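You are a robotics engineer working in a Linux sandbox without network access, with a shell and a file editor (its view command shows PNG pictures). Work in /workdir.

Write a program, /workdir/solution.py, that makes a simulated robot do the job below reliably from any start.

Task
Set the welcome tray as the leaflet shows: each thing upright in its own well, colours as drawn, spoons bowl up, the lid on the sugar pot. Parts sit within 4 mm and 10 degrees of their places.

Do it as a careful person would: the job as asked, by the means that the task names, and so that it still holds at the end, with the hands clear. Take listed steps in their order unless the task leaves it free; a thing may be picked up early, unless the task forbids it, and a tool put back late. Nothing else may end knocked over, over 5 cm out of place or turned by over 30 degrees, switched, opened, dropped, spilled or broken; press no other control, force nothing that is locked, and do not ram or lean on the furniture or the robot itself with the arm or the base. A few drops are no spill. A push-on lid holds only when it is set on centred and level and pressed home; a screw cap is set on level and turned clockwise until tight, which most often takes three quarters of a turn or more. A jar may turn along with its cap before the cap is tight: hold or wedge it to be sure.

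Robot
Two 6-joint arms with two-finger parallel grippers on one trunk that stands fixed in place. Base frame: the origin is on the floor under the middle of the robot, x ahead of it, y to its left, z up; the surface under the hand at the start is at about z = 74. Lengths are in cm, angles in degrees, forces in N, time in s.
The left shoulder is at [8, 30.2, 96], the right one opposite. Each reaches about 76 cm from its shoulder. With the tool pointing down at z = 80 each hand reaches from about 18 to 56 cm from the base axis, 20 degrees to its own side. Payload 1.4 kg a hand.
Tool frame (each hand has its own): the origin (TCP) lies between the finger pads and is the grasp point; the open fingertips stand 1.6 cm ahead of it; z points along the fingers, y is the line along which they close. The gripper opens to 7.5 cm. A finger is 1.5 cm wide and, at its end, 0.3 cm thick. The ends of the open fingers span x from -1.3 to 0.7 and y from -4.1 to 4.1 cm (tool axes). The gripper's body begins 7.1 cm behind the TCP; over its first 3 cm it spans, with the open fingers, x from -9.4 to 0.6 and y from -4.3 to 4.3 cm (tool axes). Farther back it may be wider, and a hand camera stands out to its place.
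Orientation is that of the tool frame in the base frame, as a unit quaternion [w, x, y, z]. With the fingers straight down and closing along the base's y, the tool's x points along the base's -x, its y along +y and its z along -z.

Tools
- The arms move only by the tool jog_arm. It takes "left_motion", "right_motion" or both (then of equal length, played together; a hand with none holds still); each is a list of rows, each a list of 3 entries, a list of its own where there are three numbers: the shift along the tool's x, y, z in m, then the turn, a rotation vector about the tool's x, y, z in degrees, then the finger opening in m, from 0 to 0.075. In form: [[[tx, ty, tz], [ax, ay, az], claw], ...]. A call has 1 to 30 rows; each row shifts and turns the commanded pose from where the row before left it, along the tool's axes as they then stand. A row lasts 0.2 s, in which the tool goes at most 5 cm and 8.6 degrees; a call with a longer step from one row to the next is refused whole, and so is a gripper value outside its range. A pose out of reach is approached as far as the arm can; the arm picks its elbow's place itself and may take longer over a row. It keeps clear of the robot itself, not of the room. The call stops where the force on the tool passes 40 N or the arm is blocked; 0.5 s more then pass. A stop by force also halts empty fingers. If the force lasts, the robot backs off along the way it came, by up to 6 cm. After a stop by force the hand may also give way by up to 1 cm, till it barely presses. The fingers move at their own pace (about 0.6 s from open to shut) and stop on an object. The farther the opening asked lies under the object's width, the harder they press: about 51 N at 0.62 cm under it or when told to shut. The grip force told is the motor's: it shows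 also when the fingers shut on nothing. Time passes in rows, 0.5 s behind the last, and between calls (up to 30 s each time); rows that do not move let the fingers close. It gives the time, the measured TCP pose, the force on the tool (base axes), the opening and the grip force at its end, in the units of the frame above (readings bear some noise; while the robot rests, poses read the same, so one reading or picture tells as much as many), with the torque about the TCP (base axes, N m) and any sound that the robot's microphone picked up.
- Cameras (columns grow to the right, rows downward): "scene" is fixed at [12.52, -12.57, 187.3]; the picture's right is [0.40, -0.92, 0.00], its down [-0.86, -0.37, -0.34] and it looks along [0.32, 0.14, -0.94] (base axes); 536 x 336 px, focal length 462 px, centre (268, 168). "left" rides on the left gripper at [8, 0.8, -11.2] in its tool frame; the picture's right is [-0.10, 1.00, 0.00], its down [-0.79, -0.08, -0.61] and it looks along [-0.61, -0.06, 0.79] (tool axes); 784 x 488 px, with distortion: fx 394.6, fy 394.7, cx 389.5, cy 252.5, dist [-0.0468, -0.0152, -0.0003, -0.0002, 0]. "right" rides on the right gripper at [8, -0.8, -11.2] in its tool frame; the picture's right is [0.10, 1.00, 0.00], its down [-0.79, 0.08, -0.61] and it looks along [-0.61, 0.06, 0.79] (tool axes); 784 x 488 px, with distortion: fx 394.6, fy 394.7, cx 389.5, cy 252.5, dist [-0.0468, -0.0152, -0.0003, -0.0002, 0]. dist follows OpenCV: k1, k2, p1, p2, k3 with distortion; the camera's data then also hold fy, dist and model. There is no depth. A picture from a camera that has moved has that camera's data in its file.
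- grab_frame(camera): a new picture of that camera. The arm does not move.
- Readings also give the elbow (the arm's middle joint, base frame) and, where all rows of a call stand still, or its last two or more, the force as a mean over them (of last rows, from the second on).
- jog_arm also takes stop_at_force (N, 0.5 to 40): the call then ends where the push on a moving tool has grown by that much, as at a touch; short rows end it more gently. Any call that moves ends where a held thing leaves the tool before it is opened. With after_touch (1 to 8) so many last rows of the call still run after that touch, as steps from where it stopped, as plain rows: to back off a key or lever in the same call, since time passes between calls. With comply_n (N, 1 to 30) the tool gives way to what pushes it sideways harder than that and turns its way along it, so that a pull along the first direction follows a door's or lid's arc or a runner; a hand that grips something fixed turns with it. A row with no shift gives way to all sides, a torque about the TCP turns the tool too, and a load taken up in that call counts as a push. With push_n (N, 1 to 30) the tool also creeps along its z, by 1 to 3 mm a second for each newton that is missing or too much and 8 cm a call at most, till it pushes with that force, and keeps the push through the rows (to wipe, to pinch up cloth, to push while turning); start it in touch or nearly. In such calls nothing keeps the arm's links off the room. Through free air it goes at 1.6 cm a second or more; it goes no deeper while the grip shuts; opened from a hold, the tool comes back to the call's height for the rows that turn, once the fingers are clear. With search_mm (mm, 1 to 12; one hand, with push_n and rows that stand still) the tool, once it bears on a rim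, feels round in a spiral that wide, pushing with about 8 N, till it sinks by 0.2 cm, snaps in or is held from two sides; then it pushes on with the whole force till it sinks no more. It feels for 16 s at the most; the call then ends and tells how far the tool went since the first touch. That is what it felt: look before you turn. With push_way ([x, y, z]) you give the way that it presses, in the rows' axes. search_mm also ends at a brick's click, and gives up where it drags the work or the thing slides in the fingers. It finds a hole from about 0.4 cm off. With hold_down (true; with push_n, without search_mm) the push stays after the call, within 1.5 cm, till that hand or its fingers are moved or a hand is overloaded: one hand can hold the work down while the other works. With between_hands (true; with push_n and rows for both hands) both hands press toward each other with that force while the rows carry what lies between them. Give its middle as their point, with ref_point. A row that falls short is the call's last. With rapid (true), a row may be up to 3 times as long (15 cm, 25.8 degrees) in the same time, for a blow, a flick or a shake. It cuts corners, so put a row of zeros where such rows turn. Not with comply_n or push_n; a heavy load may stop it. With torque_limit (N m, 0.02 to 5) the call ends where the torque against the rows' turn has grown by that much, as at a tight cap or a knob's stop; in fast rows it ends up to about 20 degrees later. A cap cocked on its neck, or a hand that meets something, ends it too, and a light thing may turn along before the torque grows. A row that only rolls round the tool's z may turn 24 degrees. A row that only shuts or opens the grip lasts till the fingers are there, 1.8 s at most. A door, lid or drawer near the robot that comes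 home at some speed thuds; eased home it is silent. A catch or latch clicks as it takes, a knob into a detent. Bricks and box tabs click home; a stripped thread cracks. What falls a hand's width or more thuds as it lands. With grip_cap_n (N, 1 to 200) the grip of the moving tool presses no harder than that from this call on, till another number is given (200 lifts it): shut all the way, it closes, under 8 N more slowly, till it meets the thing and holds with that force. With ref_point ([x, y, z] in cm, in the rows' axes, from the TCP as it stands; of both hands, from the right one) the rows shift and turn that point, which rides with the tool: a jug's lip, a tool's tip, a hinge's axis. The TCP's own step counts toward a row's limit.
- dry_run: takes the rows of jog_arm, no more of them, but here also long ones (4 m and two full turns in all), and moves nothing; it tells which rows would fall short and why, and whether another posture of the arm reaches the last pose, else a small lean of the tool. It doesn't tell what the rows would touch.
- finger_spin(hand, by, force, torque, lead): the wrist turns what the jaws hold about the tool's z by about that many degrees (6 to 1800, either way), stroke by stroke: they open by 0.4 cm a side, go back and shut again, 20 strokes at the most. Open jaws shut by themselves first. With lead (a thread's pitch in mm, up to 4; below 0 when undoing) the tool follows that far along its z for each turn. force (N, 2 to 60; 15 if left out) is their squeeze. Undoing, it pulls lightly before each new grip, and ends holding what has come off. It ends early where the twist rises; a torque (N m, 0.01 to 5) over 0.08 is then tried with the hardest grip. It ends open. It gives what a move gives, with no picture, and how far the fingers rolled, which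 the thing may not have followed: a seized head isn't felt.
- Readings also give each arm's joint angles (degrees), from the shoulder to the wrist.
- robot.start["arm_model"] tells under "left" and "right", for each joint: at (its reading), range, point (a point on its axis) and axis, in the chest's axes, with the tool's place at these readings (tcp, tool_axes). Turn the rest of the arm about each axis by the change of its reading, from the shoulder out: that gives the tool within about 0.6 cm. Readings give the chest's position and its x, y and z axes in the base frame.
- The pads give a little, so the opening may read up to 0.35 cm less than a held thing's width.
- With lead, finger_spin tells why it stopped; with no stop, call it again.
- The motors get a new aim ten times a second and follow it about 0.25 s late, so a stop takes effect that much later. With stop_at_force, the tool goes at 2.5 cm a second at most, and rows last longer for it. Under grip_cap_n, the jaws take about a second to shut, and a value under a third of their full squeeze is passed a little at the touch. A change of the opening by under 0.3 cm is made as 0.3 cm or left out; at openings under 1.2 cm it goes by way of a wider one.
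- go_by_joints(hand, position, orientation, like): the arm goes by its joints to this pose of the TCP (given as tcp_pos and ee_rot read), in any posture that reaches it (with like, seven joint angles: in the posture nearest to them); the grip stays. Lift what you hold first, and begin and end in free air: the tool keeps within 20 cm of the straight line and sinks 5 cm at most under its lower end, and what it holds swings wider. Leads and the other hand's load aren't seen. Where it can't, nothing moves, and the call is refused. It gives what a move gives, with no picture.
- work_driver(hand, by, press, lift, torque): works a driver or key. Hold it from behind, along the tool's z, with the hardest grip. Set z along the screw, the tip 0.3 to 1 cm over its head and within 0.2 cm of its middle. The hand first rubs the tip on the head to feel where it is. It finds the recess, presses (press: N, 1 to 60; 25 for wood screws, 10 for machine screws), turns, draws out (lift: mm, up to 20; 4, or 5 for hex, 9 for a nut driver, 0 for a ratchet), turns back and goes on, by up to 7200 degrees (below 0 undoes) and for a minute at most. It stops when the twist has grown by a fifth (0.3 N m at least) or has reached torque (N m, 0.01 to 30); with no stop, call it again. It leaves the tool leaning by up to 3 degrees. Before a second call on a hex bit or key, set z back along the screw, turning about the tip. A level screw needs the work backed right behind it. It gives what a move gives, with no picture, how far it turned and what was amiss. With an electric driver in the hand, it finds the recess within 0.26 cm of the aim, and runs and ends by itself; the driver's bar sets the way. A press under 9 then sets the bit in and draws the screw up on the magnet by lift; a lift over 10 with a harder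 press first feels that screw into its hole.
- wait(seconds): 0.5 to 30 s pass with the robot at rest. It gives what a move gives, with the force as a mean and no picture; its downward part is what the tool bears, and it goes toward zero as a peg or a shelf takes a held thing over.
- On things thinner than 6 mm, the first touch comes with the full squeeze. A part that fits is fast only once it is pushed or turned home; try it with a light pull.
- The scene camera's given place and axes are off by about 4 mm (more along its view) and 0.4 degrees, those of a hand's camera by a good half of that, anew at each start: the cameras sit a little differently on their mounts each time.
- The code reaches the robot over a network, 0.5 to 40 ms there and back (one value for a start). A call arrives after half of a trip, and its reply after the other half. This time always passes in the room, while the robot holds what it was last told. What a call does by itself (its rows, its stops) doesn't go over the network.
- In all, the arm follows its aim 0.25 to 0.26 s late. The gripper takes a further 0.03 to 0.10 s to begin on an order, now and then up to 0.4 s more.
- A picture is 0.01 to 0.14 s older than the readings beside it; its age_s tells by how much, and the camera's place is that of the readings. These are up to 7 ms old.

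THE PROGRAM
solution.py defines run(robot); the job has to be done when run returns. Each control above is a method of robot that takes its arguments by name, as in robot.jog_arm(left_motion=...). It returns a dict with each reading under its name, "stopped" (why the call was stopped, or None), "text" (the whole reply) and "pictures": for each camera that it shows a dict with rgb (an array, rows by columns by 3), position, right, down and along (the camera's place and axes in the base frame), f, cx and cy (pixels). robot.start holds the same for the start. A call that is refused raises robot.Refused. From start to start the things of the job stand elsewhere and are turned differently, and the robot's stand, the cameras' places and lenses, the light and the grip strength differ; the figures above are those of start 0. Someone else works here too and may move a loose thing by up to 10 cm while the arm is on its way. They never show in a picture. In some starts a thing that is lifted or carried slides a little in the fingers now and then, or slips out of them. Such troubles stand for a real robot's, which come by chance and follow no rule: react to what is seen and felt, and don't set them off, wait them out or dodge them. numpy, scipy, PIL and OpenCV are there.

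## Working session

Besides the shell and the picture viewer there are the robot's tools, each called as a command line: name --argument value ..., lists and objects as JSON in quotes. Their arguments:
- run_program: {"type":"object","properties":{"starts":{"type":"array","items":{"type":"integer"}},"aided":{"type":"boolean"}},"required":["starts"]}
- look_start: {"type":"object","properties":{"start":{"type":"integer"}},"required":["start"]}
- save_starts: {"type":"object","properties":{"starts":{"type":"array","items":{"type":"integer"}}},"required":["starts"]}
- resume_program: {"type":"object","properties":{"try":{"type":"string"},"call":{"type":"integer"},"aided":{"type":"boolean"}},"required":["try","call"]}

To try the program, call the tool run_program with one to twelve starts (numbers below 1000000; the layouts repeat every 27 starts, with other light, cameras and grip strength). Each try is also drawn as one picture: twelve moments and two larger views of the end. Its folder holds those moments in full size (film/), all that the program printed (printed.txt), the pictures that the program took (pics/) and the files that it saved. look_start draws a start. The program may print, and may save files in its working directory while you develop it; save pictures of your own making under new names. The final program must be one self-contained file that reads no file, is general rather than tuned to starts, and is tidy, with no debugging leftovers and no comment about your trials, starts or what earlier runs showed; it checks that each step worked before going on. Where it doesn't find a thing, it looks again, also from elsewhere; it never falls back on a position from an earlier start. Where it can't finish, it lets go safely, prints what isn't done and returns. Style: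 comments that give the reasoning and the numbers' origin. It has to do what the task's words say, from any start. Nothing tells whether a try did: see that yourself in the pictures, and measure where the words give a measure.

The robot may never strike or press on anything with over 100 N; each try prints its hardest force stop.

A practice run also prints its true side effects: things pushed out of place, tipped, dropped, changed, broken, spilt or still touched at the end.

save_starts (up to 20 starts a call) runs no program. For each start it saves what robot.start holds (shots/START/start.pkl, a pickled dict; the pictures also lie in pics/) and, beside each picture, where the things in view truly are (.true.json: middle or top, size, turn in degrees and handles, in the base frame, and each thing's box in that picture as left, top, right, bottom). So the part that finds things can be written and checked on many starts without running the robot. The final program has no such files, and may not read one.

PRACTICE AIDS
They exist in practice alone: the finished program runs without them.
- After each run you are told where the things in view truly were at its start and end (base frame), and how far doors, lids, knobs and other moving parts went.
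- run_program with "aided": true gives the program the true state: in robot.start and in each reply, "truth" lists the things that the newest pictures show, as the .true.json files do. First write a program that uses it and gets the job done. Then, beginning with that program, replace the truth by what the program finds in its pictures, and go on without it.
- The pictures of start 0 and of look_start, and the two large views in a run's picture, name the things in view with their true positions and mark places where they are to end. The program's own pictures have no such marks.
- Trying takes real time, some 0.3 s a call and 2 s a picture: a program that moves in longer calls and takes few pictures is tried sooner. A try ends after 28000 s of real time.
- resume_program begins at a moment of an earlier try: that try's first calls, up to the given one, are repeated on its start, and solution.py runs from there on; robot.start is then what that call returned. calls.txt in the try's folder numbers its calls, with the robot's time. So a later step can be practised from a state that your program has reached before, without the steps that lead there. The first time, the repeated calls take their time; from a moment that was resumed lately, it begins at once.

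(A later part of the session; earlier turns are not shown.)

View /tmp/c.png

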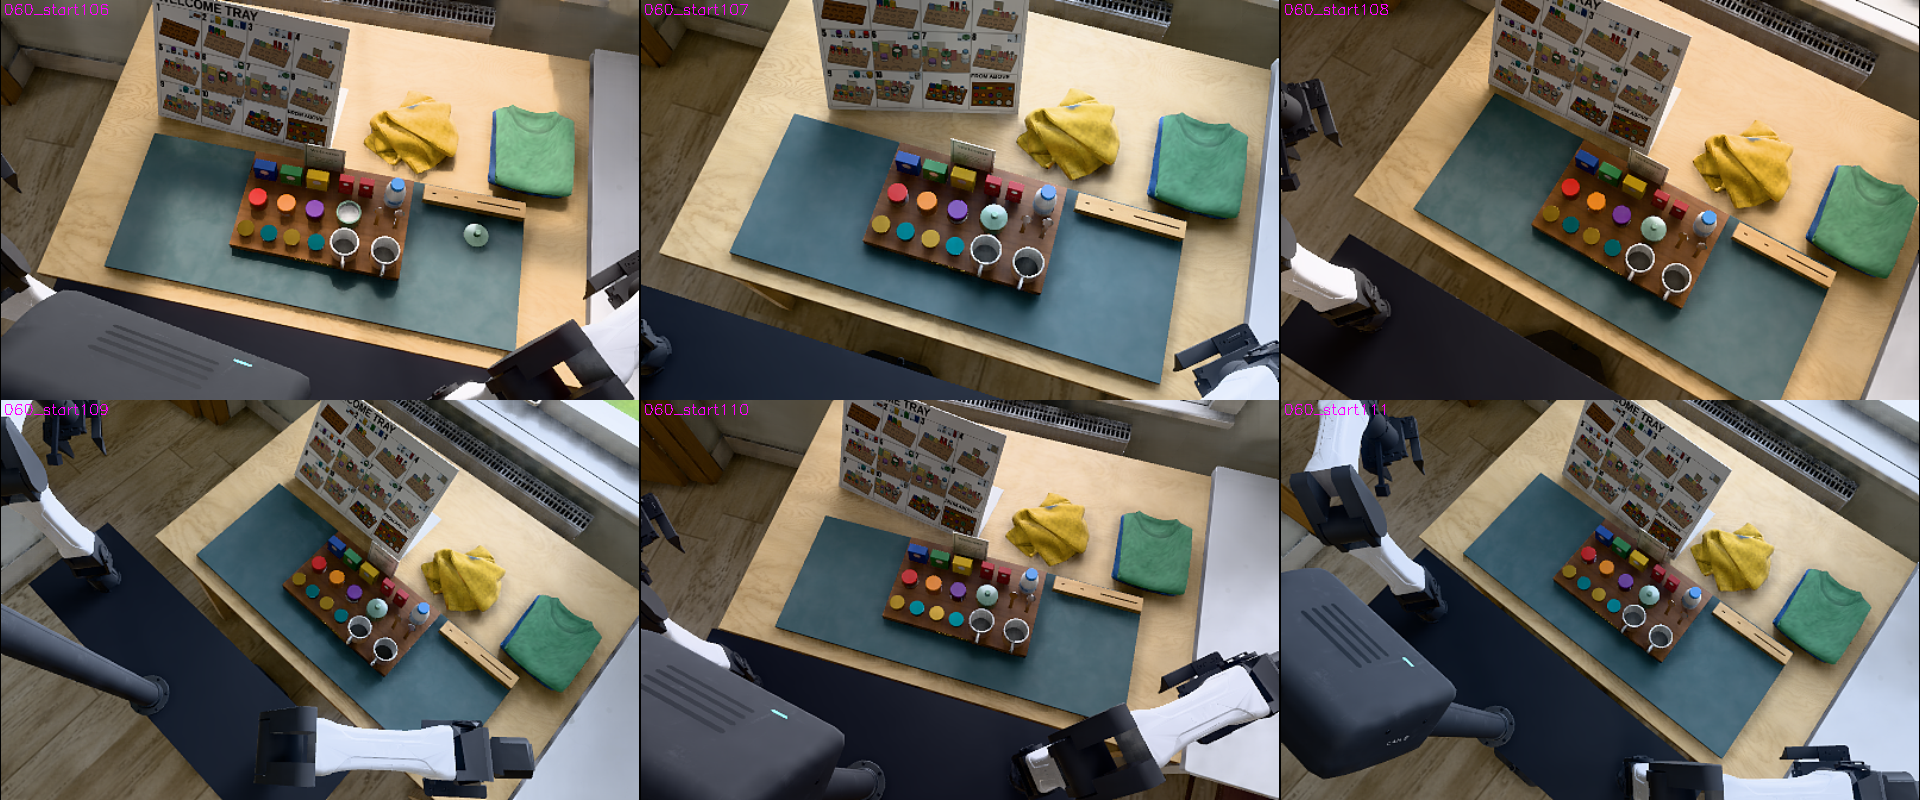

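View /tmp/a.png

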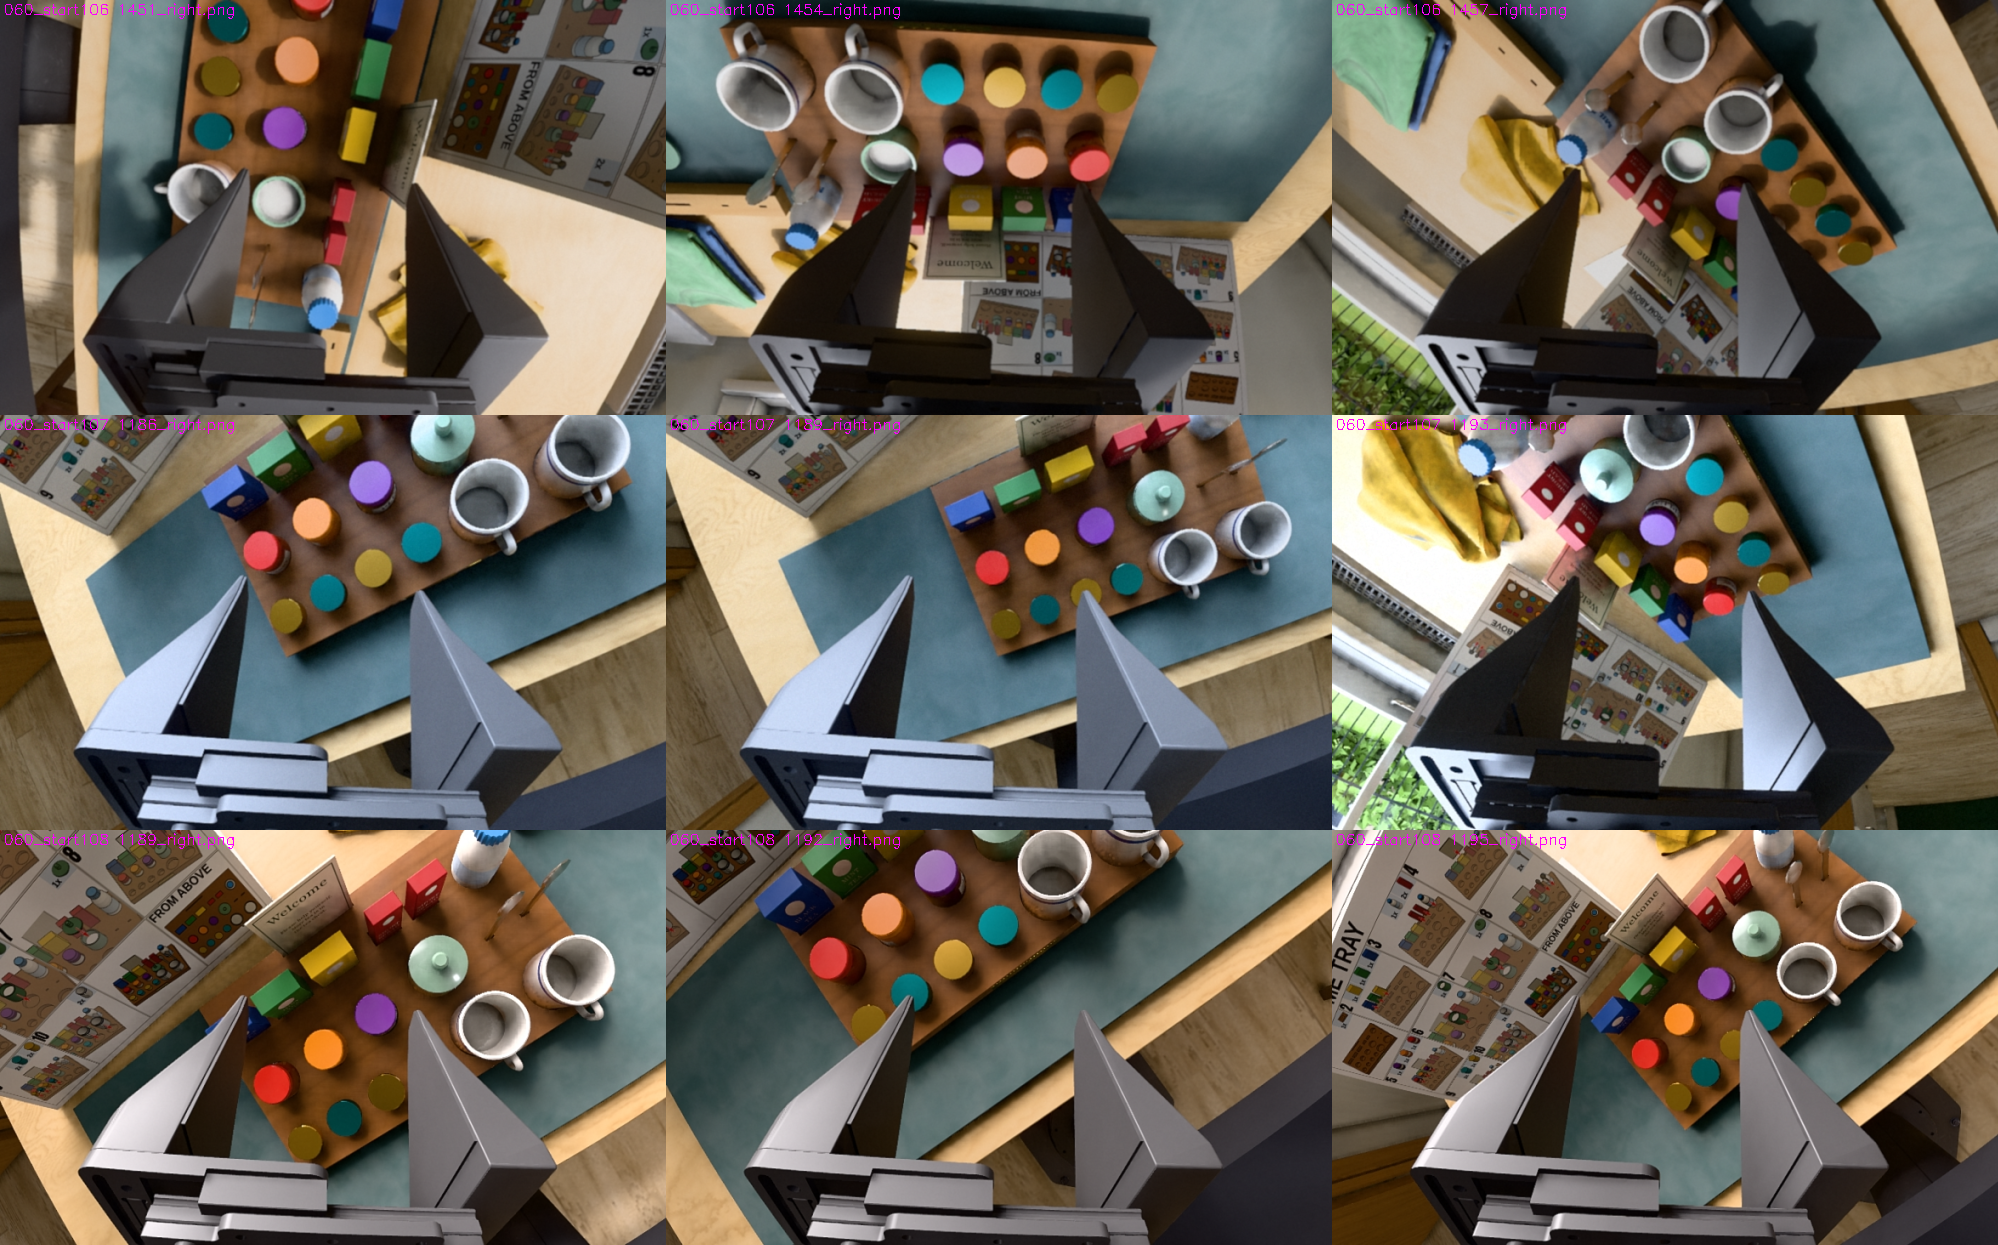

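View /tmp/b.png

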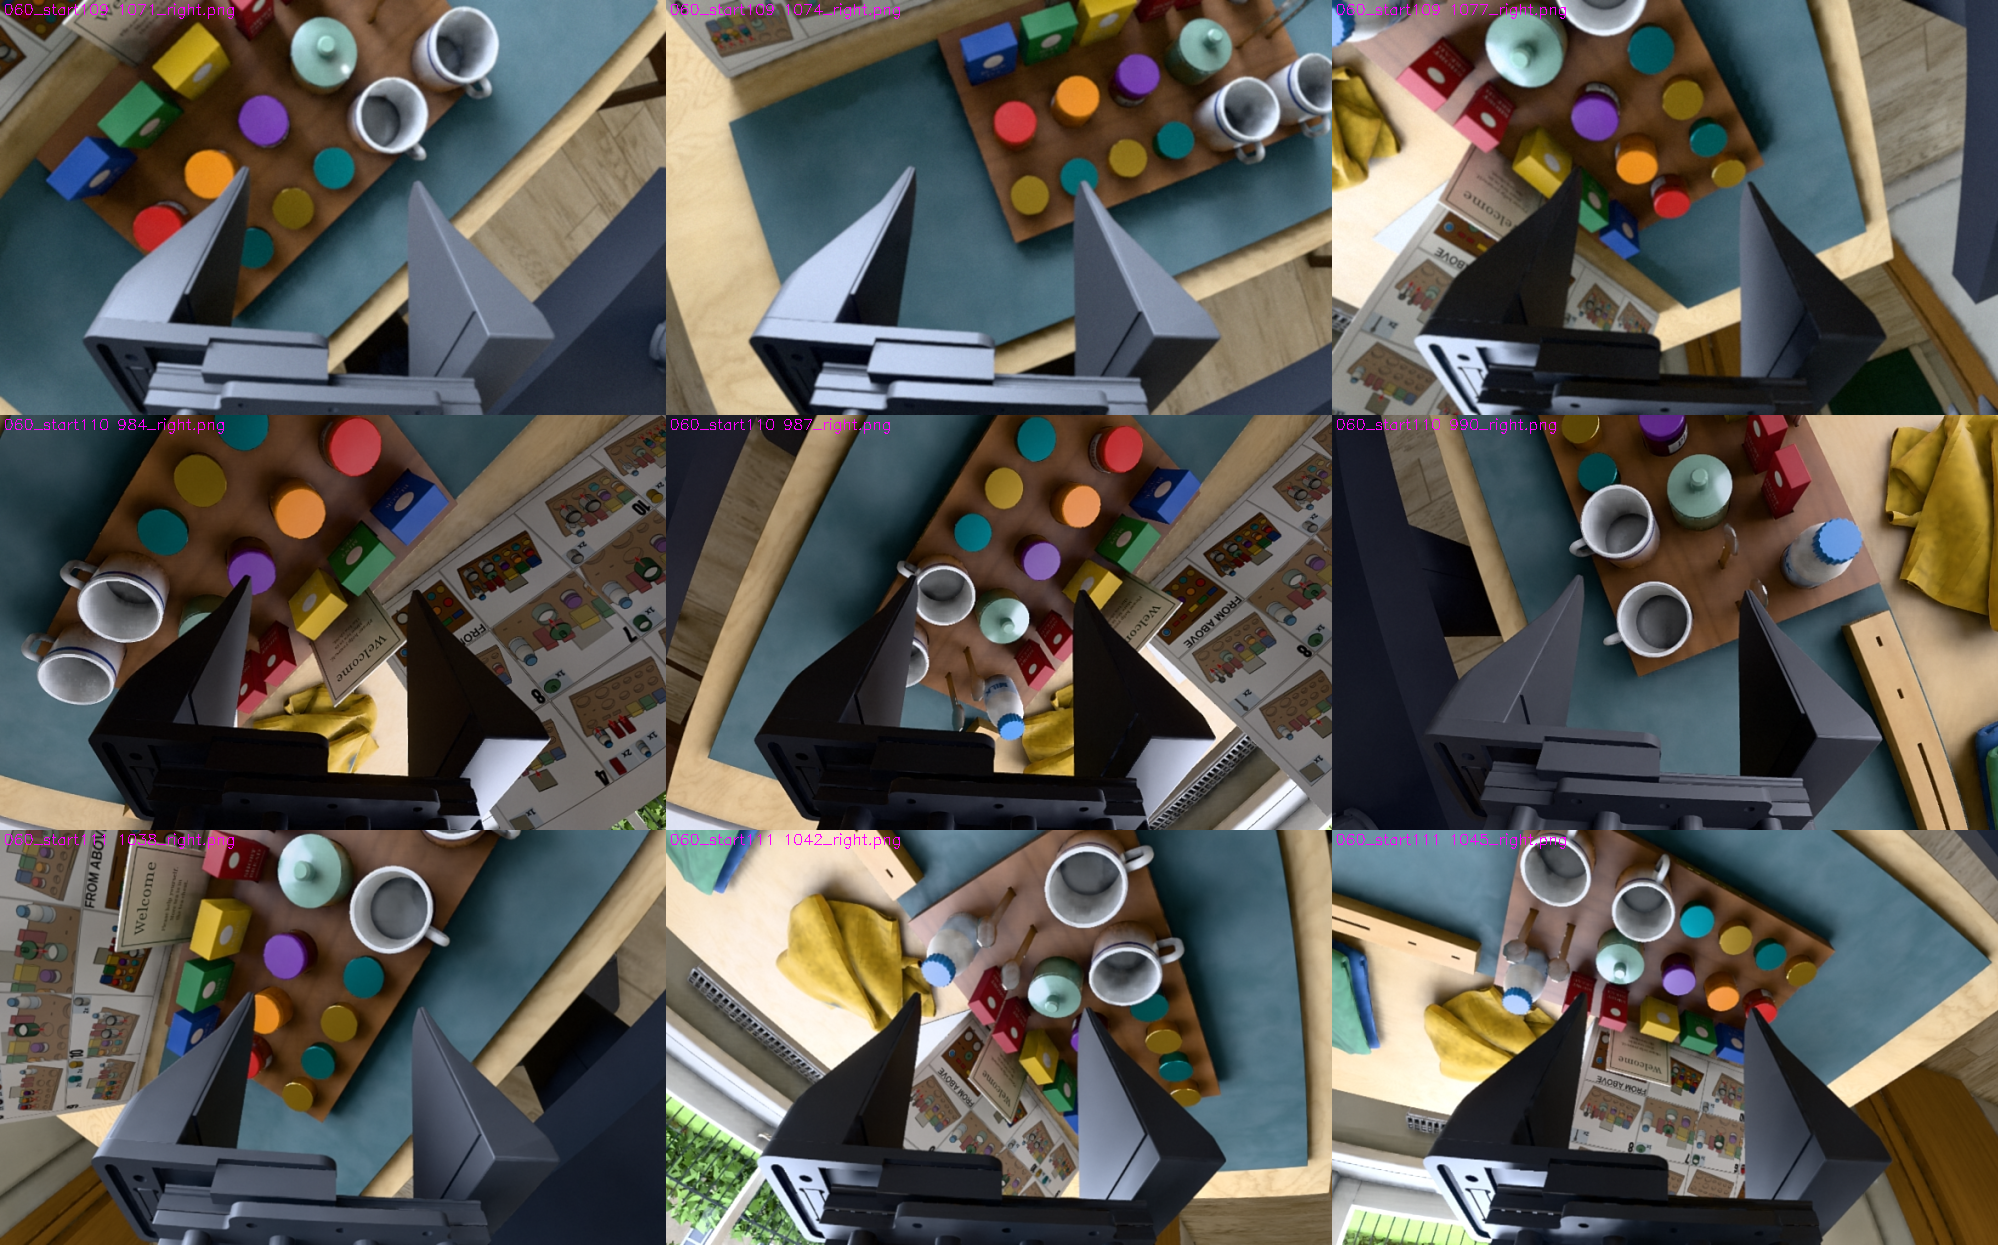

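```bash
cd /workdir; cat src/40_things.py
```

```text
# ------------------------------------------------------------------------ finding and measuring

FIXED = [(solid, np.eye(4), -0.1) for solid in FURNITURE]
PLAIN = 0.6             # the share of an outline that chance edges don't make up


def lowered(kind, poses):
    """The poses moved up or down until the thing just touches the ground."""
    points = apply(poses, kind.bumpers)
    return shift(z=(ground_height(points) - points[..., 2]).max(-1)) @ poses


def support(kind, poses, views, count):
    """The evidence for each pose, summed over its silhouettes, and their area; both in square cm."""
    points = apply(poses, kind.points[:count]).astype(np.float32)
    areas = kind.areas[:count] * (SKIN / count)
    exposed = points[..., 2] > ground_height(points, TOPS) - 0.1
    total = area = 0
    for view in views:
        sight = view.eye - apply(poses[0], kind.middle)
        own = unit(sight) @ poses[:, :3, :3]
        weight = np.maximum(own @ areas.T, 0) * kind.bare[(own @ SIGHTS.T).argmax(1), :count] * exposed
        weight *= min(30 / np.linalg.norm(sight), 1)
        codes = lookup(view.codes, view.project(points))
        total = total + (EVIDENCE[kind.colours[:count], codes] * weight).sum(1)
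        area = area + ((codes != BLANK) * weight).sum(1)
    return total, area


def best_views(views, centre, size, most, least=0.3):
    """The views that show most of a ball, and the `least` share of it, from near by and from different sides."""
    ball = centre + size * grid(*[(-0.6, 0, 0.6)] * 3)
    sights = np.array([view.eye - centre for view in views])
    merit = np.array([np.mean(lookup(view.codes, view.project(ball)) != BLANK) for view in views])
    merit = merit * (merit > least) / np.maximum(np.linalg.norm(sights, axis=1), 20) ** 2
    chosen = []
    while len(chosen) < most and merit.max() > 0:
        k = merit.argmax()
        chosen.append(views[k])
        merit *= np.clip(angle_between(sights, sights[k]) / 30 + 0.2, 0, 1)
        merit[k] = 0
    return chosen


def search_pose(kind, spot, views, rng):
    """The pose near a spot that the colours support best: a random search for each way of lying."""
    def placed(xy, spin):
        return lowered(kind, shift(xy[:, 0], xy[:, 1]) @ spin @ shift(*-kind.middle))

    results = []
    for rest in kind.rests[not kind.stands:]:
        turns = kind.symmetry > 0 or abs(rest[2, 2]) < 0.9
        count = 500 if turns else 80
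        xy = spot[:2] + rng.normal(0, 0.4 * kind.size, (count, 2))
        spin = turn(Z, rng.uniform(0, 360, count)) @ rest
        order = np.argsort(-support(kind, placed(xy, spin), views, 80)[0])[:12]
        xy, spin = xy[order], spin[order]
        for scale in (1, 0.6, 0.35, 0.2):
            parent = np.arange(120) % len(xy)
            moves = scale * (np.arange(120) >= len(xy))
            xy = xy[parent] + rng.normal(0, 0.6, (120, 2)) * moves[:, None]
            flips = 180 * (rng.random(120) < 0.25 * (moves > 0))
            spin = turn(Z, turns * (rng.normal(0, 25, 120) * moves + flips)) @ spin[parent]
            poses = placed(xy, spin)
            scores = support(kind, poses, views, int(110 / scale))[0]
            order = np.argsort(-scores)[:int(2 + 6 * scale)]
            xy, spin = xy[order], spin[order]
        results.append(poses[order[0]])
        # Astride an edge of the mat, the tray or a well a thing leans, by up to some 25 degrees.
        around = np.c_[xy[0] + 0.8 * kind.size * grid((-1, 1), (-1, 1)), np.zeros(4)]
        if inside(xy[0], TRAY) or np.ptp(ground_height(around)) > 0:
            for scale in (1, 0.7, 0.45, 0.3, 0.2):
                parent = np.arange(200) % len(xy)
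                moves = scale * (np.arange(200) >= len(xy))[:, None]
                xy = xy[parent] + rng.normal(0, 0.5, (200, 2)) * moves
                wobble = np.tile(np.eye(4), (200, 1, 1))
                wobble[:, :3, :3] = Rotation.from_rotvec(rng.normal(0, 14, (200, 3)) * moves, degrees=True).as_matrix()
                spin = wobble @ spin[parent]
                poses = placed(xy, spin)
                order = np.argsort(-support(kind, poses, views, int(110 / scale))[0])[:5]
                xy, spin = xy[order], spin[order]
            results.append(poses[order[0]])
    return np.array(results)


def outline(kind, pose, view, blockers):
    """Visible points on the silhouettes of a thing's solids: place, direction along, outward, colour."""
    parts = []
    for solid in kind.outlined:
        corners = apply(pose, solid.corners)
        local = (corners - view.eye) @ view.pose[:3, :3]
        flat = (local[:, :2] / np.maximum(local[:, 2:], 0.1)).astype(np.float32)
        ring = corners[cv2.convexHull(flat * 400, returnPoints=False)[:, 0]]
        sides = np.roll(ring, -1, 0) - ring
        lengths = np.linalg.norm(np.cross(sides, unit(ring - view.eye)), axis=1) + 1e-9
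        ends = np.cumsum(lengths)
        pitch = local[:, 2].mean() / 110          # some 3.5 pixels
        marks = np.arange(pitch / 2, ends[-1], pitch)
        k = np.searchsorted(ends, marks)
        points = ring[k] + sides[k] * (1 - (ends[k] - marks) / lengths[k])[:, None]
        outward = unit(np.cross(sides[k], points - view.eye))
        outward *= np.sign(((points - corners.mean(0)) * outward).sum(1))[:, None]
        seen = view.sees(points, [(s, pose, 0.02) for s in kind.solids if s is not solid] + blockers)
        parts.append([a[seen] for a in (points, unit(sides[k]), outward, np.full(len(k), COLOURS.index(solid.colour)))])
    return [np.concatenate(column) for column in zip(*parts)]


def outline_edges(kind, pose, view, blockers, span):
    """Seeks a thing's outline in a view: the misses in pixels, their derivative and their weights."""
    points, along, outward, colours = outline(kind, pose, view, blockers)
    if len(points) < 8:
        return np.zeros(0), np.zeros((0, 6)), np.zeros(0)

    def strength(change, spots, across):
        """An edge counts for more where the thing's colour lies inside it and not outside."""
        inner, outer = (view.evidence(colours[:, None], spots + k * across[:, None]) for k in (-2, 2.5))
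        return np.linalg.norm(change, axis=-1) * np.clip(0.5 + 0.3 * inner - 0.25 * outer, 0.15, 1)

    found, across, weight = view.edges(points, along, outward, span, strength)
    return *view.linearise(points, apply(pose, kind.middle), found, across), weight


def fit_outline(kind, guess, doubt, views, blockers, reach=0.5):
    """Fits a pose to the edges within `reach` cm of its outline in the views.

    `doubt` is the covariance of the guess, about the thing's middle.  Gives the pose, its
    covariance and the share of the visible outline that lies on an edge.
    """
    centred = start = guess @ shift(*kind.middle)
    firm = inv(doubt)
    blockers = [b for b in blockers if b[2] < 0 or np.linalg.norm(b[1][:2, 3] - guess[:2, 3]) < 22]
    scale = [view.lens.focal[0] / np.linalg.norm(view.eye - start[:3, 3]) for view in views]
    for width in narrowing(np.clip(reach * max(scale), 3, 22)) + [2.5]:
        information, pull, hits = firm.copy(), firm @ between(centred, start), []
        for view, pixels_per_cm in zip(views, scale):
            span = max(width * pixels_per_cm / max(scale), 2.5)
            miss, slope, weight = outline_edges(kind, centred @ shift(*-kind.middle), view, blockers, span)
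            w = robust(miss, weight, span)
            # Blur and rounded edges may shift a whole outline in or out, by half a pixel or so.
            swell = slope.T @ w / (w.sum() + 1 / 0.5 ** 2)
            information += slope.T * w @ slope - np.outer(swell, slope.T @ w)
            pull -= slope.T * w @ miss - swell * (w @ miss)
            hits.append((abs(miss) < 1.3) * np.minimum(weight * 5, 1))
        centred = nudge(centred, np.linalg.solve(information, pull))
    # A near view has many more points than a far one, but should not outvote it.
    votes = [min(len(h), 50) for h in hits]
    share = sum(vote * h.mean() for vote, h in zip(votes, hits) if vote) / max(sum(votes), 30)
    return centred @ shift(*-kind.middle), inv(information), share


def levelled(kind, pose):
    """The pose set flat on the ground in the nearest way of lying, and by what angle it was turned."""
    options = []
    for rest in kind.rests:
        up = rest[2, :3]                  # the thing's own direction that points up when it lies so
        here = pose[2, :3]
        for k in range(kind.symmetry or 1):
            spin = 360 * k / kind.symmetry if kind.symmetry else np.degrees(np.arctan2(here[1], here[0]) - np.arctan2(up[1], up[0]))
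            options.append(pose[:3, :3] @ turn(Z, spin)[:3, :3] @ up)
    up = max(options, key=lambda u: u[2])
    angle = angle_between(up, Z)
    centred = nudge(pose @ shift(*kind.middle), np.r_[0, 0, 0, unit(np.cross(up, Z)) * angle])
    return lowered(kind, centred @ shift(*-kind.middle)), angle


RESTING = spread((1, 1, 0.03), (0.2, 0.2, 15))
LID_DISC = 0.85 * Z
LID_ASKEW = shift(0.9, 0, 0.55) @ turn(Y, -22)       # from its seat, with one edge dipped into the pot


def downhill(kind, pose):
    """If the thing stands so near a step in the ground that it may lean, the direction of that; else zero."""
    points = np.concatenate([apply(pose, kind.bumpers) + d for d in grid((-0.4, 0.4), (-0.4, 0.4), [0])])
    heights = ground_height(points)
    return unit((heights.mean() - heights) @ points * (1, 1, 0)) if np.ptp(heights) > 0 else np.zeros(3)


def measure(kind, guess, views, blockers, reach=0.5):
    """The pose of a thing at rest, and the share of its outline that fits."""
    pose, _, share = fit_outline(kind, guess, spread(0.6, 10), views, blockers, reach)
    flat, angle = levelled(kind, pose)
    leans = downhill(kind, pose).any()
    if angle < (8 if leans else 25):
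        flat, _, flat_share = fit_outline(kind, flat, RESTING, views, blockers, 0.3)
        if angle < 3 or flat_share > share - (0.04 if leans else 0.4):
            return flat, flat_share
    return pose, share


def best_heading(kind, pose, views, known):
    """A cup's pose turned to where its handle shows beside it; the glossy wall itself tells little.

    Before or behind the cup the handle gives no evidence, so a `known` heading has a start of 1 square cm.
    """
    angles = np.arange(-180, 180, 4)
    poses = pose @ turn(Z, angles)
    scores = support(HANDLE, poses, [view.without([(kind.solids[0], pose, 0.15)]) for view in views], 400)[0]
    return poses[(sum(np.roll(scores, k) for k in (-1, 0, 0, 1)) / 4 + known * np.exp(-(angles / 20) ** 2)).argmax()]


def end_for_end(kind, pose):
    return pose @ shift(*kind.middle) @ turn(Y, 180) @ shift(*-kind.middle)


def lid_contrast(pose, views):
    """At how many more places round a lying jar its lid is brighter than its foot than the other way round."""
    ring = turn(Z, np.arange(0, 360, 10))[:, :3, 0] * 2
    ends = apply(pose, np.array([ring + 3.95 * Z, ring + 0.45 * Z]))
    votes = 0
    for view in views:
        pixels = view.project(ends)
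        seen = (angle_between(ring @ pose[:3, :3].T, view.eye - ends[0]) < 60) & (lookup(view.codes, pixels) != BLANK).all(0)
        lid, foot = lookup(view.rgb.max(-1), pixels).astype(float)
        votes += np.sign(lid - foot)[seen].sum()
    return votes


def dot_contrast(kind, pose, views, blockers):
    """The evidence for a carton's dot being where this pose has it: 1 for each plain sight, -0.4 for each plain miss."""
    votes = 0
    for disc, view in itertools.product(kind.outlined[1:], views):
        ring = apply(pose, disc.corners[:32])
        centre = ring.mean(0)
        inner, outer = (centre + scale * (ring - centre) for scale in (0.5, 1.4))
        seen = view.sees(inner, blockers + [(kind.hull, pose, 0)]) & view.sees(outer, blockers)
        if seen.sum() > 12:
            # White is paler than any of the cartons, in shade as in light.
            colours = [sample(view.rgb, view.project(points[None, seen]))[0] + 5.0 for points in (inner, outer)]
            within, around = (np.median(rgb.min(1) / rgb.max(1)) for rgb in colours)
            radius = np.linalg.norm(view.project(ring) - view.project(centre), axis=1).min()
            votes += np.interp(within - around, (0.04, 0.24), (-0.4, 1)) * np.interp(radius, (1, 5), (0, 1)) * seen.mean()
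    return votes


def border_contrast(poses, view):
    """For each pose of the card, how plainly its printed border is darker than the paper on both sides."""
    square = grid([0], *[np.linspace(-1, 1, 10)] * 2)
    square = square[abs(square).max(1) == 1]
    face = 0.1 * X * np.sign((view.eye - poses[0, :3, 3]) @ poses[0, :3, 0]) + 5.25 * Z
    pixels = [view.project(apply(poses, face + square * (0, 4.1 + off, 4.85 + off))) for off in (-0.22, 0, 0.22)]
    inner, line, outer = (lookup(view.rgb.mean(-1), p) for p in pixels)
    return (np.clip((np.minimum(inner, outer) - line) / (line + 10), 0, 0.15) * lookup(view.free, pixels[1])).sum(1)


def seats_near(name, point, reach):
    return [seat for seat, (pose, _) in SEATS.items() if sort_of(seat) == name and np.linalg.norm(pose[:2, 3] - point[:2]) < reach]


def settle(name, guess, views, blockers, reach, known):
    """The thing as the views show it near a guess, with how well its outline and its colours fit."""
    kind = KINDS[name]
    thing = Thing(name, guess)
    if name == "cup":
        thing.pose = best_heading(kind, measure(kind, guess, views, blockers, reach)[0], views, known)
    thing.pose, thing.share = measure(kind, thing.pose, views, blockers, reach)
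    # A carton goes into its well on its head, too, but is not seated then.
    on_head = kind.dotted and guess[2, 2] < -0.9
    if on_head:
        thing.pose = end_for_end(kind, thing.pose)
    for seat in seats_near(name, guess[:3, 3], 1.8) if guess[2, 2] > 0.9 or on_head else ():
        heading = np.degrees(np.arctan2(*(inv(SEATS[seat][0]) @ thing.pose)[1::-1, 0]))
        if kind.symmetry and name != "cup":
            heading = 180 * round(heading / 180) * kind.stands
        # The play of a well is 1 mm; a flat thing leans in its slot, by 3.3 degrees or so.
        carry = lever(kind.middle)
        doubt = carry @ spread(0.12, (1.2, 1.2, 3) if kind.stands else 3) @ carry.T
        starts = SEATS[seat][0] @ turn(Y, np.array([0] if kind.stands else [0, 3.3, -3.3])) @ turn(Z, heading)
        pose, _, share = max((fit_outline(kind, start, doubt, views, blockers, 0.4) for start in starts), key=lambda fit: fit[2])
        # A thing that is caught on the rim is higher by half the well's depth, or both leans and is higher.
        off = thing.centre - apply(pose, kind.middle)
        alike = np.linalg.norm(off[:2]) < 0.5 and off[2] < (0.35 if angle_between(thing.pose[:3, 2], Z) < 8 else 0.1)
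        if share > thing.share - 0.12 or alike or not (kind.stands or thing.share > 0.75):
            thing.pose, thing.share, thing.seat = pose, share, seat
    if on_head:
        thing.pose, thing.seat = end_for_end(kind, thing.pose), None
    (thing.evidence,), (thing.shown,) = support(kind, thing.pose[None], views, SKIN)
    return thing


def examine(name, guess, views, blockers, reach=0.5, known=False):
    """As `settle`, but jars and cartons are also tried end for end, which their outlines hardly tell."""
    def flipped():
        return settle(name, end_for_end(thing.kind, thing.pose), views, blockers, reach, known)

    thing = settle(name, guess, views, blockers, reach, known)
    if "jam" in name and thing.pose[2, 2] < 0.7 and lid_contrast(thing.pose, views) < 0:
        return flipped()
    if thing.kind.dotted and (dots := dot_contrast(thing.kind, thing.pose, views, blockers)) < 0.5:
        other = flipped()
        # What was known before counts for something, and so does standing upright.
        if dot_contrast(thing.kind, other.pose, views, blockers) > dots + 0.3 * known + 0.3 * thing.pose[2, 2]:
            return other
    return thing


def reconsider(thing, views, blockers):
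    """A thing that doesn't plainly stand, in whichever way of leaning or lying fits clearly better.

    Colours hardly tell a squat thing's ends from its sides, so all attitudes are tried on its outline.
    """
    def merit(other):
        # Things stand more often than they lie, and seldom on their heads.
        return other.share + other.colour / 2 + np.interp(other.pose[2, 2], (-1, 0, 1), (-0.25, 0, 0.05)) + 0.05 * (other is thing)

    kind, stands, guesses = thing.kind, thing.pose[2, 2] > 0.7, []
    if thing.name == "lid" and thing.share < 0.8:
        # Its disc looks much the same whichever way it leans; only the small knob tells.
        spin = turn(Z, np.arange(0, 360, 45))
        leaning = [*shift(*apply(thing.pose, LID_DISC)) @ spin @ turn(Y, 28) @ shift(*-LID_DISC)]
        if seats_near("lid", thing.centre, 3):
            leaning += [*SEATS["lid"][0] @ spin @ LID_ASKEW]
        fits = [fit_outline(kind, pose, spread(0.6, 10), views, blockers, 0.8) for pose in leaning]
        guesses.append(max(fits, key=lambda fit: fit[2])[0])
    way = downhill(kind, thing.pose)
    if not thing.seat and stands and thing.share < 0.75 and way.any():
        # It is the top that was seen best, so that stays where it is.
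        top = levelled(kind, thing.pose)[0] @ shift(z=kind.height)
        guesses += [lowered(kind, nudge(top, np.r_[0, 0, 0, angle * np.cross(Z, way)]) @ shift(z=-kind.height)) for angle in (14, 23)]
    if not (thing.seat or kind.symmetry or stands and thing.share > 0.55):
        attitudes = [np.eye(4), *turn(Z, np.arange(0, 360, 30)) @ kind.rests[1], *kind.rests[2:]]
        poses = lowered(kind, shift(*thing.centre) @ attitudes @ shift(*-kind.middle))
        fits = [fit_outline(kind, pose, RESTING, views, blockers, 0.6) for pose in poses]
        guesses += [pose for pose, _, share in fits[:1] + sorted(fits[1:], key=lambda fit: -fit[2])[:4] if share > 0.45]
    return max([thing] + [examine(thing.name, pose, views, blockers, known=True) for pose in guesses], key=merit)


def identify(name, spot, views, blockers, rng):
    """The likeliest pose of a named thing near a spot, as a Thing with its merit; None if it isn't there."""
    kind = KINDS[name]
    poses = search_pose(kind, spot, views, rng)
    total, area = support(kind, poses, views, SKIN)
    guesses = list(poses[(total > 0.8 * total.max()) & (total > 0.15 * (area + 5))])
    best = None
    for guess in guesses + [SEATS[seat][0] for seat in seats_near(name, spot, 4)]:
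        thing = examine(name, guess, views, blockers)
        # Things stand far more often than they lie, and lie far more often than they stand on their heads.
        thing.merit = thing.evidence / len(views) * (0.5 + thing.share) * np.interp(thing.pose[2, 2], (-1, 0, 0.8), (0.75, 0.92, 1))
        plain = thing.colour > 0.1 and thing.share > (0.25 if kind.stands else PLAIN)
        if plain and inside(thing.centre, TABLE) and (not best or thing.merit > best.merit):
            best = thing
    return best


class Thing:
    def __init__(self, name, pose, seat=None):
        self.name, self.kind, self.pose = name, KINDS[name], pose
        self.seat = seat                  # the well or slot in which it stands
        self.doubted = False              # whether it has had to be looked at from elsewhere
        self.share = 0.0                  # of its outline that lies on edges
        self.evidence = self.shown = 0.0  # for its colours, and the area that they were seen on

    @property
    def colour(self):
        return self.evidence / (self.shown + 4)

    @property
    def centre(self):
        return apply(self.pose, self.kind.middle)

    def blockers(self, grow=0.1):
        return [(solid, self.pose, grow) for solid in self.kind.solids]

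    def prisms(self):
        """For each solid the circle or the rectangle round its plan, whichever is smaller."""
        for solid in self.kind.solids:
            corners = apply(self.pose, solid.corners)
            plan, top = corners[:, :2].astype(np.float32), corners[:, 2].max()
            middle, radius = cv2.minEnclosingCircle(plan)
            centre, (a, b), heading = cv2.minAreaRect(plan)
            yield (*middle, 0, 0, 0, radius, top) if np.pi * radius ** 2 < a * b else (*centre, heading, a / 2, b / 2, 0, top)


def find_things(missing, views, known, rng):
    """Looks in the views for the named things, apart from the known ones; gives those it finds."""
    missing, found = list(missing), []
    xs, ys = (np.arange(low, high, 0.6) for low, high in TABLE)
    voxels = grid(xs, ys, (0.7, 1.9, 3.1, 4.3))
    voxels[:, 2] += ground_height(voxels, TOPS)
    pixels = [view.project(voxels).astype(np.float32) for view in views]
    for _ in range(3):
        others = [b for thing in known + found for b in thing.blockers(0.15)]
        rest = [view.without(others) for view in views]
        codes = np.array([lookup(view.codes, p) for view, p in zip(rest, pixels)])
        sightings = (codes != BLANK).sum(0)
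        spots = []
        for name in dict.fromkeys(missing):
            colours = np.unique(KINDS[name].colours[:8])
            # A point inside a thing shows one of its colours in every picture.
            heat = (EVIDENCE[colours].max(0)[codes].sum(0) / (sightings + 1)).reshape(len(xs), len(ys), -1)
            heat = cv2.GaussianBlur(np.maximum(heat, 0).sum(-1).astype(np.float32), None, 1.3)
            peaks = np.argwhere((heat == cv2.dilate(heat, np.ones((7, 7)))) & (heat > 0.12))
            peaks = sorted(peaks, key=lambda p: -heat[tuple(p)])[:missing.count(name) + 3]
            spots += [(name, np.array([xs[i], ys[j], MAT_Z + 2])) for i, j in peaks]
        offers = []
        for name, spot in spots:
            shown = best_views(rest, spot, 3, 6)
            offers.append(identify(name, spot, shown, others + FIXED, rng) if len(shown) >= 2 else None)
        # Of the offers for one place the one that explains most wins; of the places, the clearest.
        winners = []
        for thing in sorted(filter(None, offers), key=lambda t: -t.merit):
            if not any(overlap(thing, other) for other in known + found + winners):
                winners.append(thing)
        before = len(found)
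        for thing in sorted(winners, key=lambda t: -t.colour * t.share):
            if thing.name in missing:
                found.append(thing)
                missing.remove(thing.name)
        if not missing or len(found) == before:
            break
    for k, thing in enumerate(found):
        others = [b for other in known + found if other is not thing for b in other.blockers()]
        shown = best_views([view.without(others) for view in views], thing.centre, thing.kind.size, 6)
        if shown:
            found[k] = reconsider(examine(thing.name, thing.pose, shown, others + FIXED), shown, others + FIXED)
    return found


def overlap(a, b):
    """Whether two things reach into each other by more than the pictures' errors explain."""
    if np.linalg.norm(a.centre - b.centre) > a.kind.size + b.kind.size:
        return False
    for first, second in ((a, b), (b, a)):
        points = apply(inv(second.pose) @ first.pose, np.vstack([first.kind.bumpers, first.kind.middle]))
        if (second.kind.hull.depth(points) > 0.5).any():
            return True
    return False
```

```bash
cd /workdir; cat dev/spy.py dev/rec.py dev/st.py dev/res.sh dev/xw.py; head -5 runs/060_start106/calls.txt; cat runs/060_start106/pics/980_*.json 2>/dev/null | head -30; ls runs/060_start106/pics | sort -n | head -8
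```

```text
# ---- dev logging
import traceback as _tb
np.set_printoptions(precision=2,suppress=True,linewidth=200)
_NAME={'blue tea carton':'blue tea','green tea carton':'green tea','yellow tea carton':'yellow tea','shortbread packet':'shortbread','small milk bottle':'milk','mini red jam jar':'red jam','mini orange jam jar':'orange jam','mini purple jam jar':'purple jam','gold coffee capsule':'gold capsule','teal coffee capsule':'teal capsule','blue rimmed cup':'cup','coffee spoon':'spoon','green sugar pot':'pot','sugar pot lid':'lid','welcome card':'card'}
class _G: f=None; R=None; J=None; o=None; pic=0; al=[]; troubles=0; budget=2200; maxtr=14
class _Abort(BaseException): pass
def _log(*a): _print(f'{_G.R.n:4d}',*a,file=_G.f,flush=True)
_print=print
def print(*a,**k):
    _log('PRINT',*a); _G.troubles+=1
    if str(a[0]).startswith(('Not done','The tray')): _print(*a,**k)
def _wrap(cls,name,after=None,before=None):
    f=getattr(cls,name)
    def g(self,*a,**k):
        b=before(self,*a,**k) if before else None
        r=f(self,*a,**k)
        if after: after(self,r,b,*a,**k)
        return r
    setattr(cls,name,g)
def _truth(th):
    T=_G.R.truth
    if not T: return ''
    if _G.o is None:
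        sp=[t for t in _G.R.start['truth'] if t['name']=='coffee spoon']
        if not sp: return ''
        s=max(sp,key=lambda t:t['centre'][1])
        _G.o=np.array([round((s['centre'][0]-2.4)/5)*5+2.4-9.55+.3,round((s['centre'][1]+.2)/5)*5-.2+23.0-.27,0])
    c=[t for t in T if _NAME.get(t['name'])==th.name]
    if not c: return ''
    p=th.centre+(1.05*th.pose[:3,0] if th.name=='cup' else 0)
    t=min(c,key=lambda t:np.linalg.norm(t['centre']-_G.o-p))
    return f"err{p-(t['centre']-_G.o)} tilt {angle_between(th.pose[:3,2],Z):.0f}/{t['tilt']}"
_align=align
def align(view,guess,doubt,blockers,tries=1):
    r=_align(view,guess,doubt,blockers,tries); _G.al.append(f'{r[1]}/{r[2]:.2f} d{np.linalg.norm(between(guess,view.pose)[:3]):.2f},{np.linalg.norm(between(guess,view.pose)[3:]):.2f}'); return r
def _snap(view=None):
    _G.R.note('state',pic=_G.pic,pose=None if view is None else view.pose,things=[(t.name,t.pose,t.seat) for t in _G.J.things],extra=None if view is None else dict(free=np.packbits(view.free),wf=np.packbits(view.with_fingers),arms={a.name:dict(tool=a.tool,width=a.width,hold=a.hold,load=_G.J.things.index(a.load) if a.load in _G.J.things else None,parked=a.parked,mat=a.mat_rgb) for a in _G.J.arms},base=_G.J.arms[0].base,o=_G.o))
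def _a_look(arm,v,b,*a):
    _G.pic+=1; v.pic=_G.pic; _log('  pic',_G.pic,arm.name,*_G.al); _snap(v)
_wrap(Arm,'look',_a_look,lambda *a:_G.al.clear())
_wrap(Arm,'glide',lambda arm,r,b,t,*a,**k:_log('   glide',b,'miss',between(t,arm.tool)[:3],f'{np.linalg.norm(between(t,arm.tool)[3:]):.1f}',(arm.tool@arm.hold)[:3,3] if arm.load else ''),lambda arm,t,*a,**k:between(arm.tool,t)[:3])
_wrap(Arm,'stir',lambda arm,r,b,x:_log('   stir',x,(arm.tool@arm.hold)[:3,3]))
_wrap(Arm,'shut',lambda arm,r,b,*f:_log('  shut',f,arm.width,arm.reply[arm.name+'_finger_force']))
_wrap(Arm,'allows',lambda arm,r,b,p:None if r else _log('  REFUSED',arm.name,p[-1],arm.pose_at(p[-1])[:3,3]))
_wrap(Arm,'find_fingers',lambda arm,r,b,v:_log('mount',arm.mount[:3,3]-arm.given_mount[:3,3],arm.calibration.state[:24]))
_examine=examine
def examine(*a,**k):
    _G.seen=_examine(*a,**k); return _G.seen
_reconsider=reconsider
def reconsider(t,*a):
    r=_G.seen=_reconsider(t,*a)
    f=lambda t:f"s{t.share:.2f} c{t.colour:.2f} t{angle_between(t.pose[:3,2],Z):.0f} h{np.degrees(np.arctan2(t.pose[1,2],t.pose[0,2])):.0f}"
    if r is not t and angle_between(t.pose[:3,2],r.pose[:3,2])>20: _log('  RECONSIDERED',t.name,f(t),'->',f(r))
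    return r
def _a_conf(J,r,b,th,views):
    s=_G.seen
    if s: _log('  confirm',th.name,r,th.seat or '',f'c{s.colour:.2f} s{s.share:.2f} d{np.linalg.norm(s.centre-b):.2f}',th.centre if th.seat else '',_truth(th)); _snap()
def _b_conf(J,th,v):
    _G.seen=None; return th.centre
_wrap(Job,'confirm',_a_conf,_b_conf)
def _a_load(J,r,b,arm,**k):
    m=shift(*arm.load.kind.middle); _log('  load','SLID' if r else '',f's{arm.load.share:.2f} w{arm.width} dh',between(b@m,arm.hold@m),'foot',arm.load.pose[:3,3],_truth(arm.load)); _snap()
_wrap(Job,'check_load',_a_load,lambda J,arm,**k:arm.hold)
_lean=lambda T:np.degrees(np.arctan2(-T[2,0],-T[2,2]))
_wrap(Job,'approach',None,lambda J,arm,th,pose,g:_log('PICK',th.name,arm.name,th.centre,f"lean {_lean(pose@g['tool']):.0f} w{g['width']} site",apply(g['tool'],np.array([-.2,0,.6])),arm.solve(pose@g['tool']).round()))
_wrap(Job,'set_down',lambda J,r,b,arm,t,d:_log(' DOWN',r,(arm.tool@arm.hold)[:3,3]-t[:3,3]),lambda J,arm,t,d:_log(' PUT',t[:3,3],d,f'lean {_lean(t@inv(arm.hold)):.0f}',arm.solve(t@inv(arm.hold)).round()))
def _check(*a):
    if _G.R.n>_G.budget or _G.troubles>_G.maxtr: raise _Abort()
_wrap(Job,'fulfil',None,lambda J,s:None if J.placed(s) else _log('=====',s,f'cpu {_tm.process_time():.0f}'))
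_wrap(Job,'advance',None,_check)
_wrap(Job,'search',lambda J,r,b:(_log('SEARCHED, missing',J.missing),_snap()),lambda J:(_check(),_log('SEARCH',J.missing)))
_wrap(Job,'survey',lambda J,r,b:([_log(' found',t.name,t.seat or '',t.centre,f"c{t.colour:.2f} s{t.share:.2f}",_truth(t)) for t in J.things],_snap()))
_wrap(Job,'__init__',lambda J,*a:setattr(_G,'J',J))
_run=run
def run(robot):
    _G.R=Rec(robot); _G.f=open('log.txt','w')
    if globals().get('_RES'):
        p=_pk.load(open(_RES.rsplit('/',1)[0]+'/log.pkl','rb'))[2]['pictures']
        _G.R.start={**robot.start,'pictures':{k:{**v,'rgb':cv2.imdecode(v['rgb'],1)} for k,v in p.items()}}
    try: _run(_G.R)
    except _Abort: _log('ABORT'); _print('aborted')
    except Exception: _log(_tb.format_exc()); _print('Error')
    _log('END',f'cpu {_tm.process_time():.0f}')
_wrap(Job,'slot_in',lambda J,r,b,arm,s,t:_log(' DOWN',r,(arm.tool@arm.hold)[:3,3]-SEATS[s][0][:3,3]),lambda J,arm,s,t:_log(' PUT',SEATS[s][0][:3,3],SEATS[s][1],f'lean {t:.0f}',arm.solve(askew(s,t)@inv(arm.hold)).round()))

def _a_wit(J,r,b,arm):
    c=apply(arm.tool@arm.hold,arm.load.kind.middle);e=[c-(a.tool@a.mount)[:3,3] for a in (arm,arm.other)]
    _log('  witness','NONE' if arm.other.parked else f'dist {np.linalg.norm(e[1]):.0f} angle {angle_between(*e):.0f} slant {angle_between(e[1],-Z):.0f}',f'cpu {_tm.process_time()-b:.1f}')
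_wrap(Job,'call_witness',_a_wit,lambda *a:_tm.process_time())
# ---- saved states for resume_program
_AF=('play','read','aim','dragged','width','opening','given_mount','mount','mat_rgb','parked','foot_in_base')
def _save(J,step):
    _pk.dump(dict(step=step,n=_G.R.n,pic=_G.pic,o=_G.o,base=J.arms[0].base,rng=J.rng,last=J.amiss,things=[(t.name,t.pose,t.seat,t.doubted) for t in J.things],
        arms=[(dict(a.calibration.__dict__),{k:getattr(a,k) for k in _AF},a.lens.__dict__) for a in J.arms]),open(f'job_{_G.R.n}.pk','wb'))
_wrap(Job,'fulfil',None,lambda J,s:None if J.placed(s) else _save(J,s))
def _restore(J,path):
    S=_pk.load(open(path,'rb')); _G.R.n,_G.pic,_G.o=S['n'],S['pic'],S['o']; J.rng,J.amiss=S['rng'],S['last']
    for n,p,s,d in S['things']:
        J.things.append(Thing(n,p,s)); J.things[-1].doubted=d
    for a,(c,f,l) in zip(J.arms,S['arms']):
        a.calibration.__dict__.update(c); a.__dict__.update(f); a.lens.__dict__.update(l); a.reply=_G.R.start
    return S['step']
import pickle as _pk, time as _tm
class Rec:
    """dev: logs every call"""
    def __init__(s, robot):
        s.r=robot; s.start=robot.start; s.Refused=robot.Refused; s.f=open('log.pkl','wb'); s.n=0
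        s.dump(('start',{},robot.start)); s.truth=robot.start.get('truth')
    def dump(s,e):
        name,kw,r=e
        r=dict(r)
        if r.get('pictures'):
            r['pictures']={k:{**p,'rgb':cv2.imencode('.png',np.ascontiguousarray(p['rgb']),[cv2.IMWRITE_PNG_COMPRESSION,1])[1]} for k,p in r['pictures'].items()}
        _pk.dump((name,kw,r),s.f); s.f.flush()
    def note(s,name,**kw): s.dump(('note',dict(kind=name,**kw),{}))
    def __getattr__(s,name):
        f=getattr(s.r,name)
        def g(**kw):
            r=f(**kw); s.n+=1; s.dump((name,kw,r))
            if r.get('truth'): s.truth=r['truth']
            return r
        return g
# offline restore of a saved job
import pickle,sys,numpy as np,cv2
sys.path.insert(0,'/workdir/dev')
import prog as P
np.set_printoptions(precision=2,suppress=True,linewidth=200)
def job(run,n):
    s=pickle.load(open(f'/workdir/runs/{run}/log.pkl','rb'))[2]
    s['pictures']={k:{**v,'rgb':cv2.imdecode(v['rgb'],1)} for k,v in s['pictures'].items()}
    class R:
        start=s; Refused=KeyError
        def dry_run(self,**k): return {'text':''}
    J=P.Job(R()); S=pickle.load(open(f'/workdir/runs/{run}/job_{n}.pk','rb'))
    J.rng,J.amiss=S['rng'],S['last']
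    J.things=[P.Thing(n,p,s) for n,p,s,d in S['things']]
    for a,(c,f,l) in zip(J.arms,S['arms']):
        a.calibration.__dict__.update(c); a.__dict__.update(f); a.lens.__dict__.update(l)
    return J
# res.sh RUN N [again] [budget]: build for resume
python build.py rec spy ${5:-xw}; echo "_RES='/workdir/runs/$1/job_$2.pk';_AGAIN=${3:-1};_CB=${4:-200}" >> ../solution.py
# resume the whole job
def _locate(J): _restore(J,_RES); _G.budget=_G.R.n+_CB
Job.locate_tray=_locate
Job.survey=lambda J:None
1 1.1 s dry_run
2 3.8 s jog_arm
3 3.9 s dry_run
4 9.4 s jog_arm
5 9.4 s grab_frame
000_left.json
000_left.png
000_right.json
000_right.png
000_scene.json
000_scene.png
006_right.json
006_right.png
```

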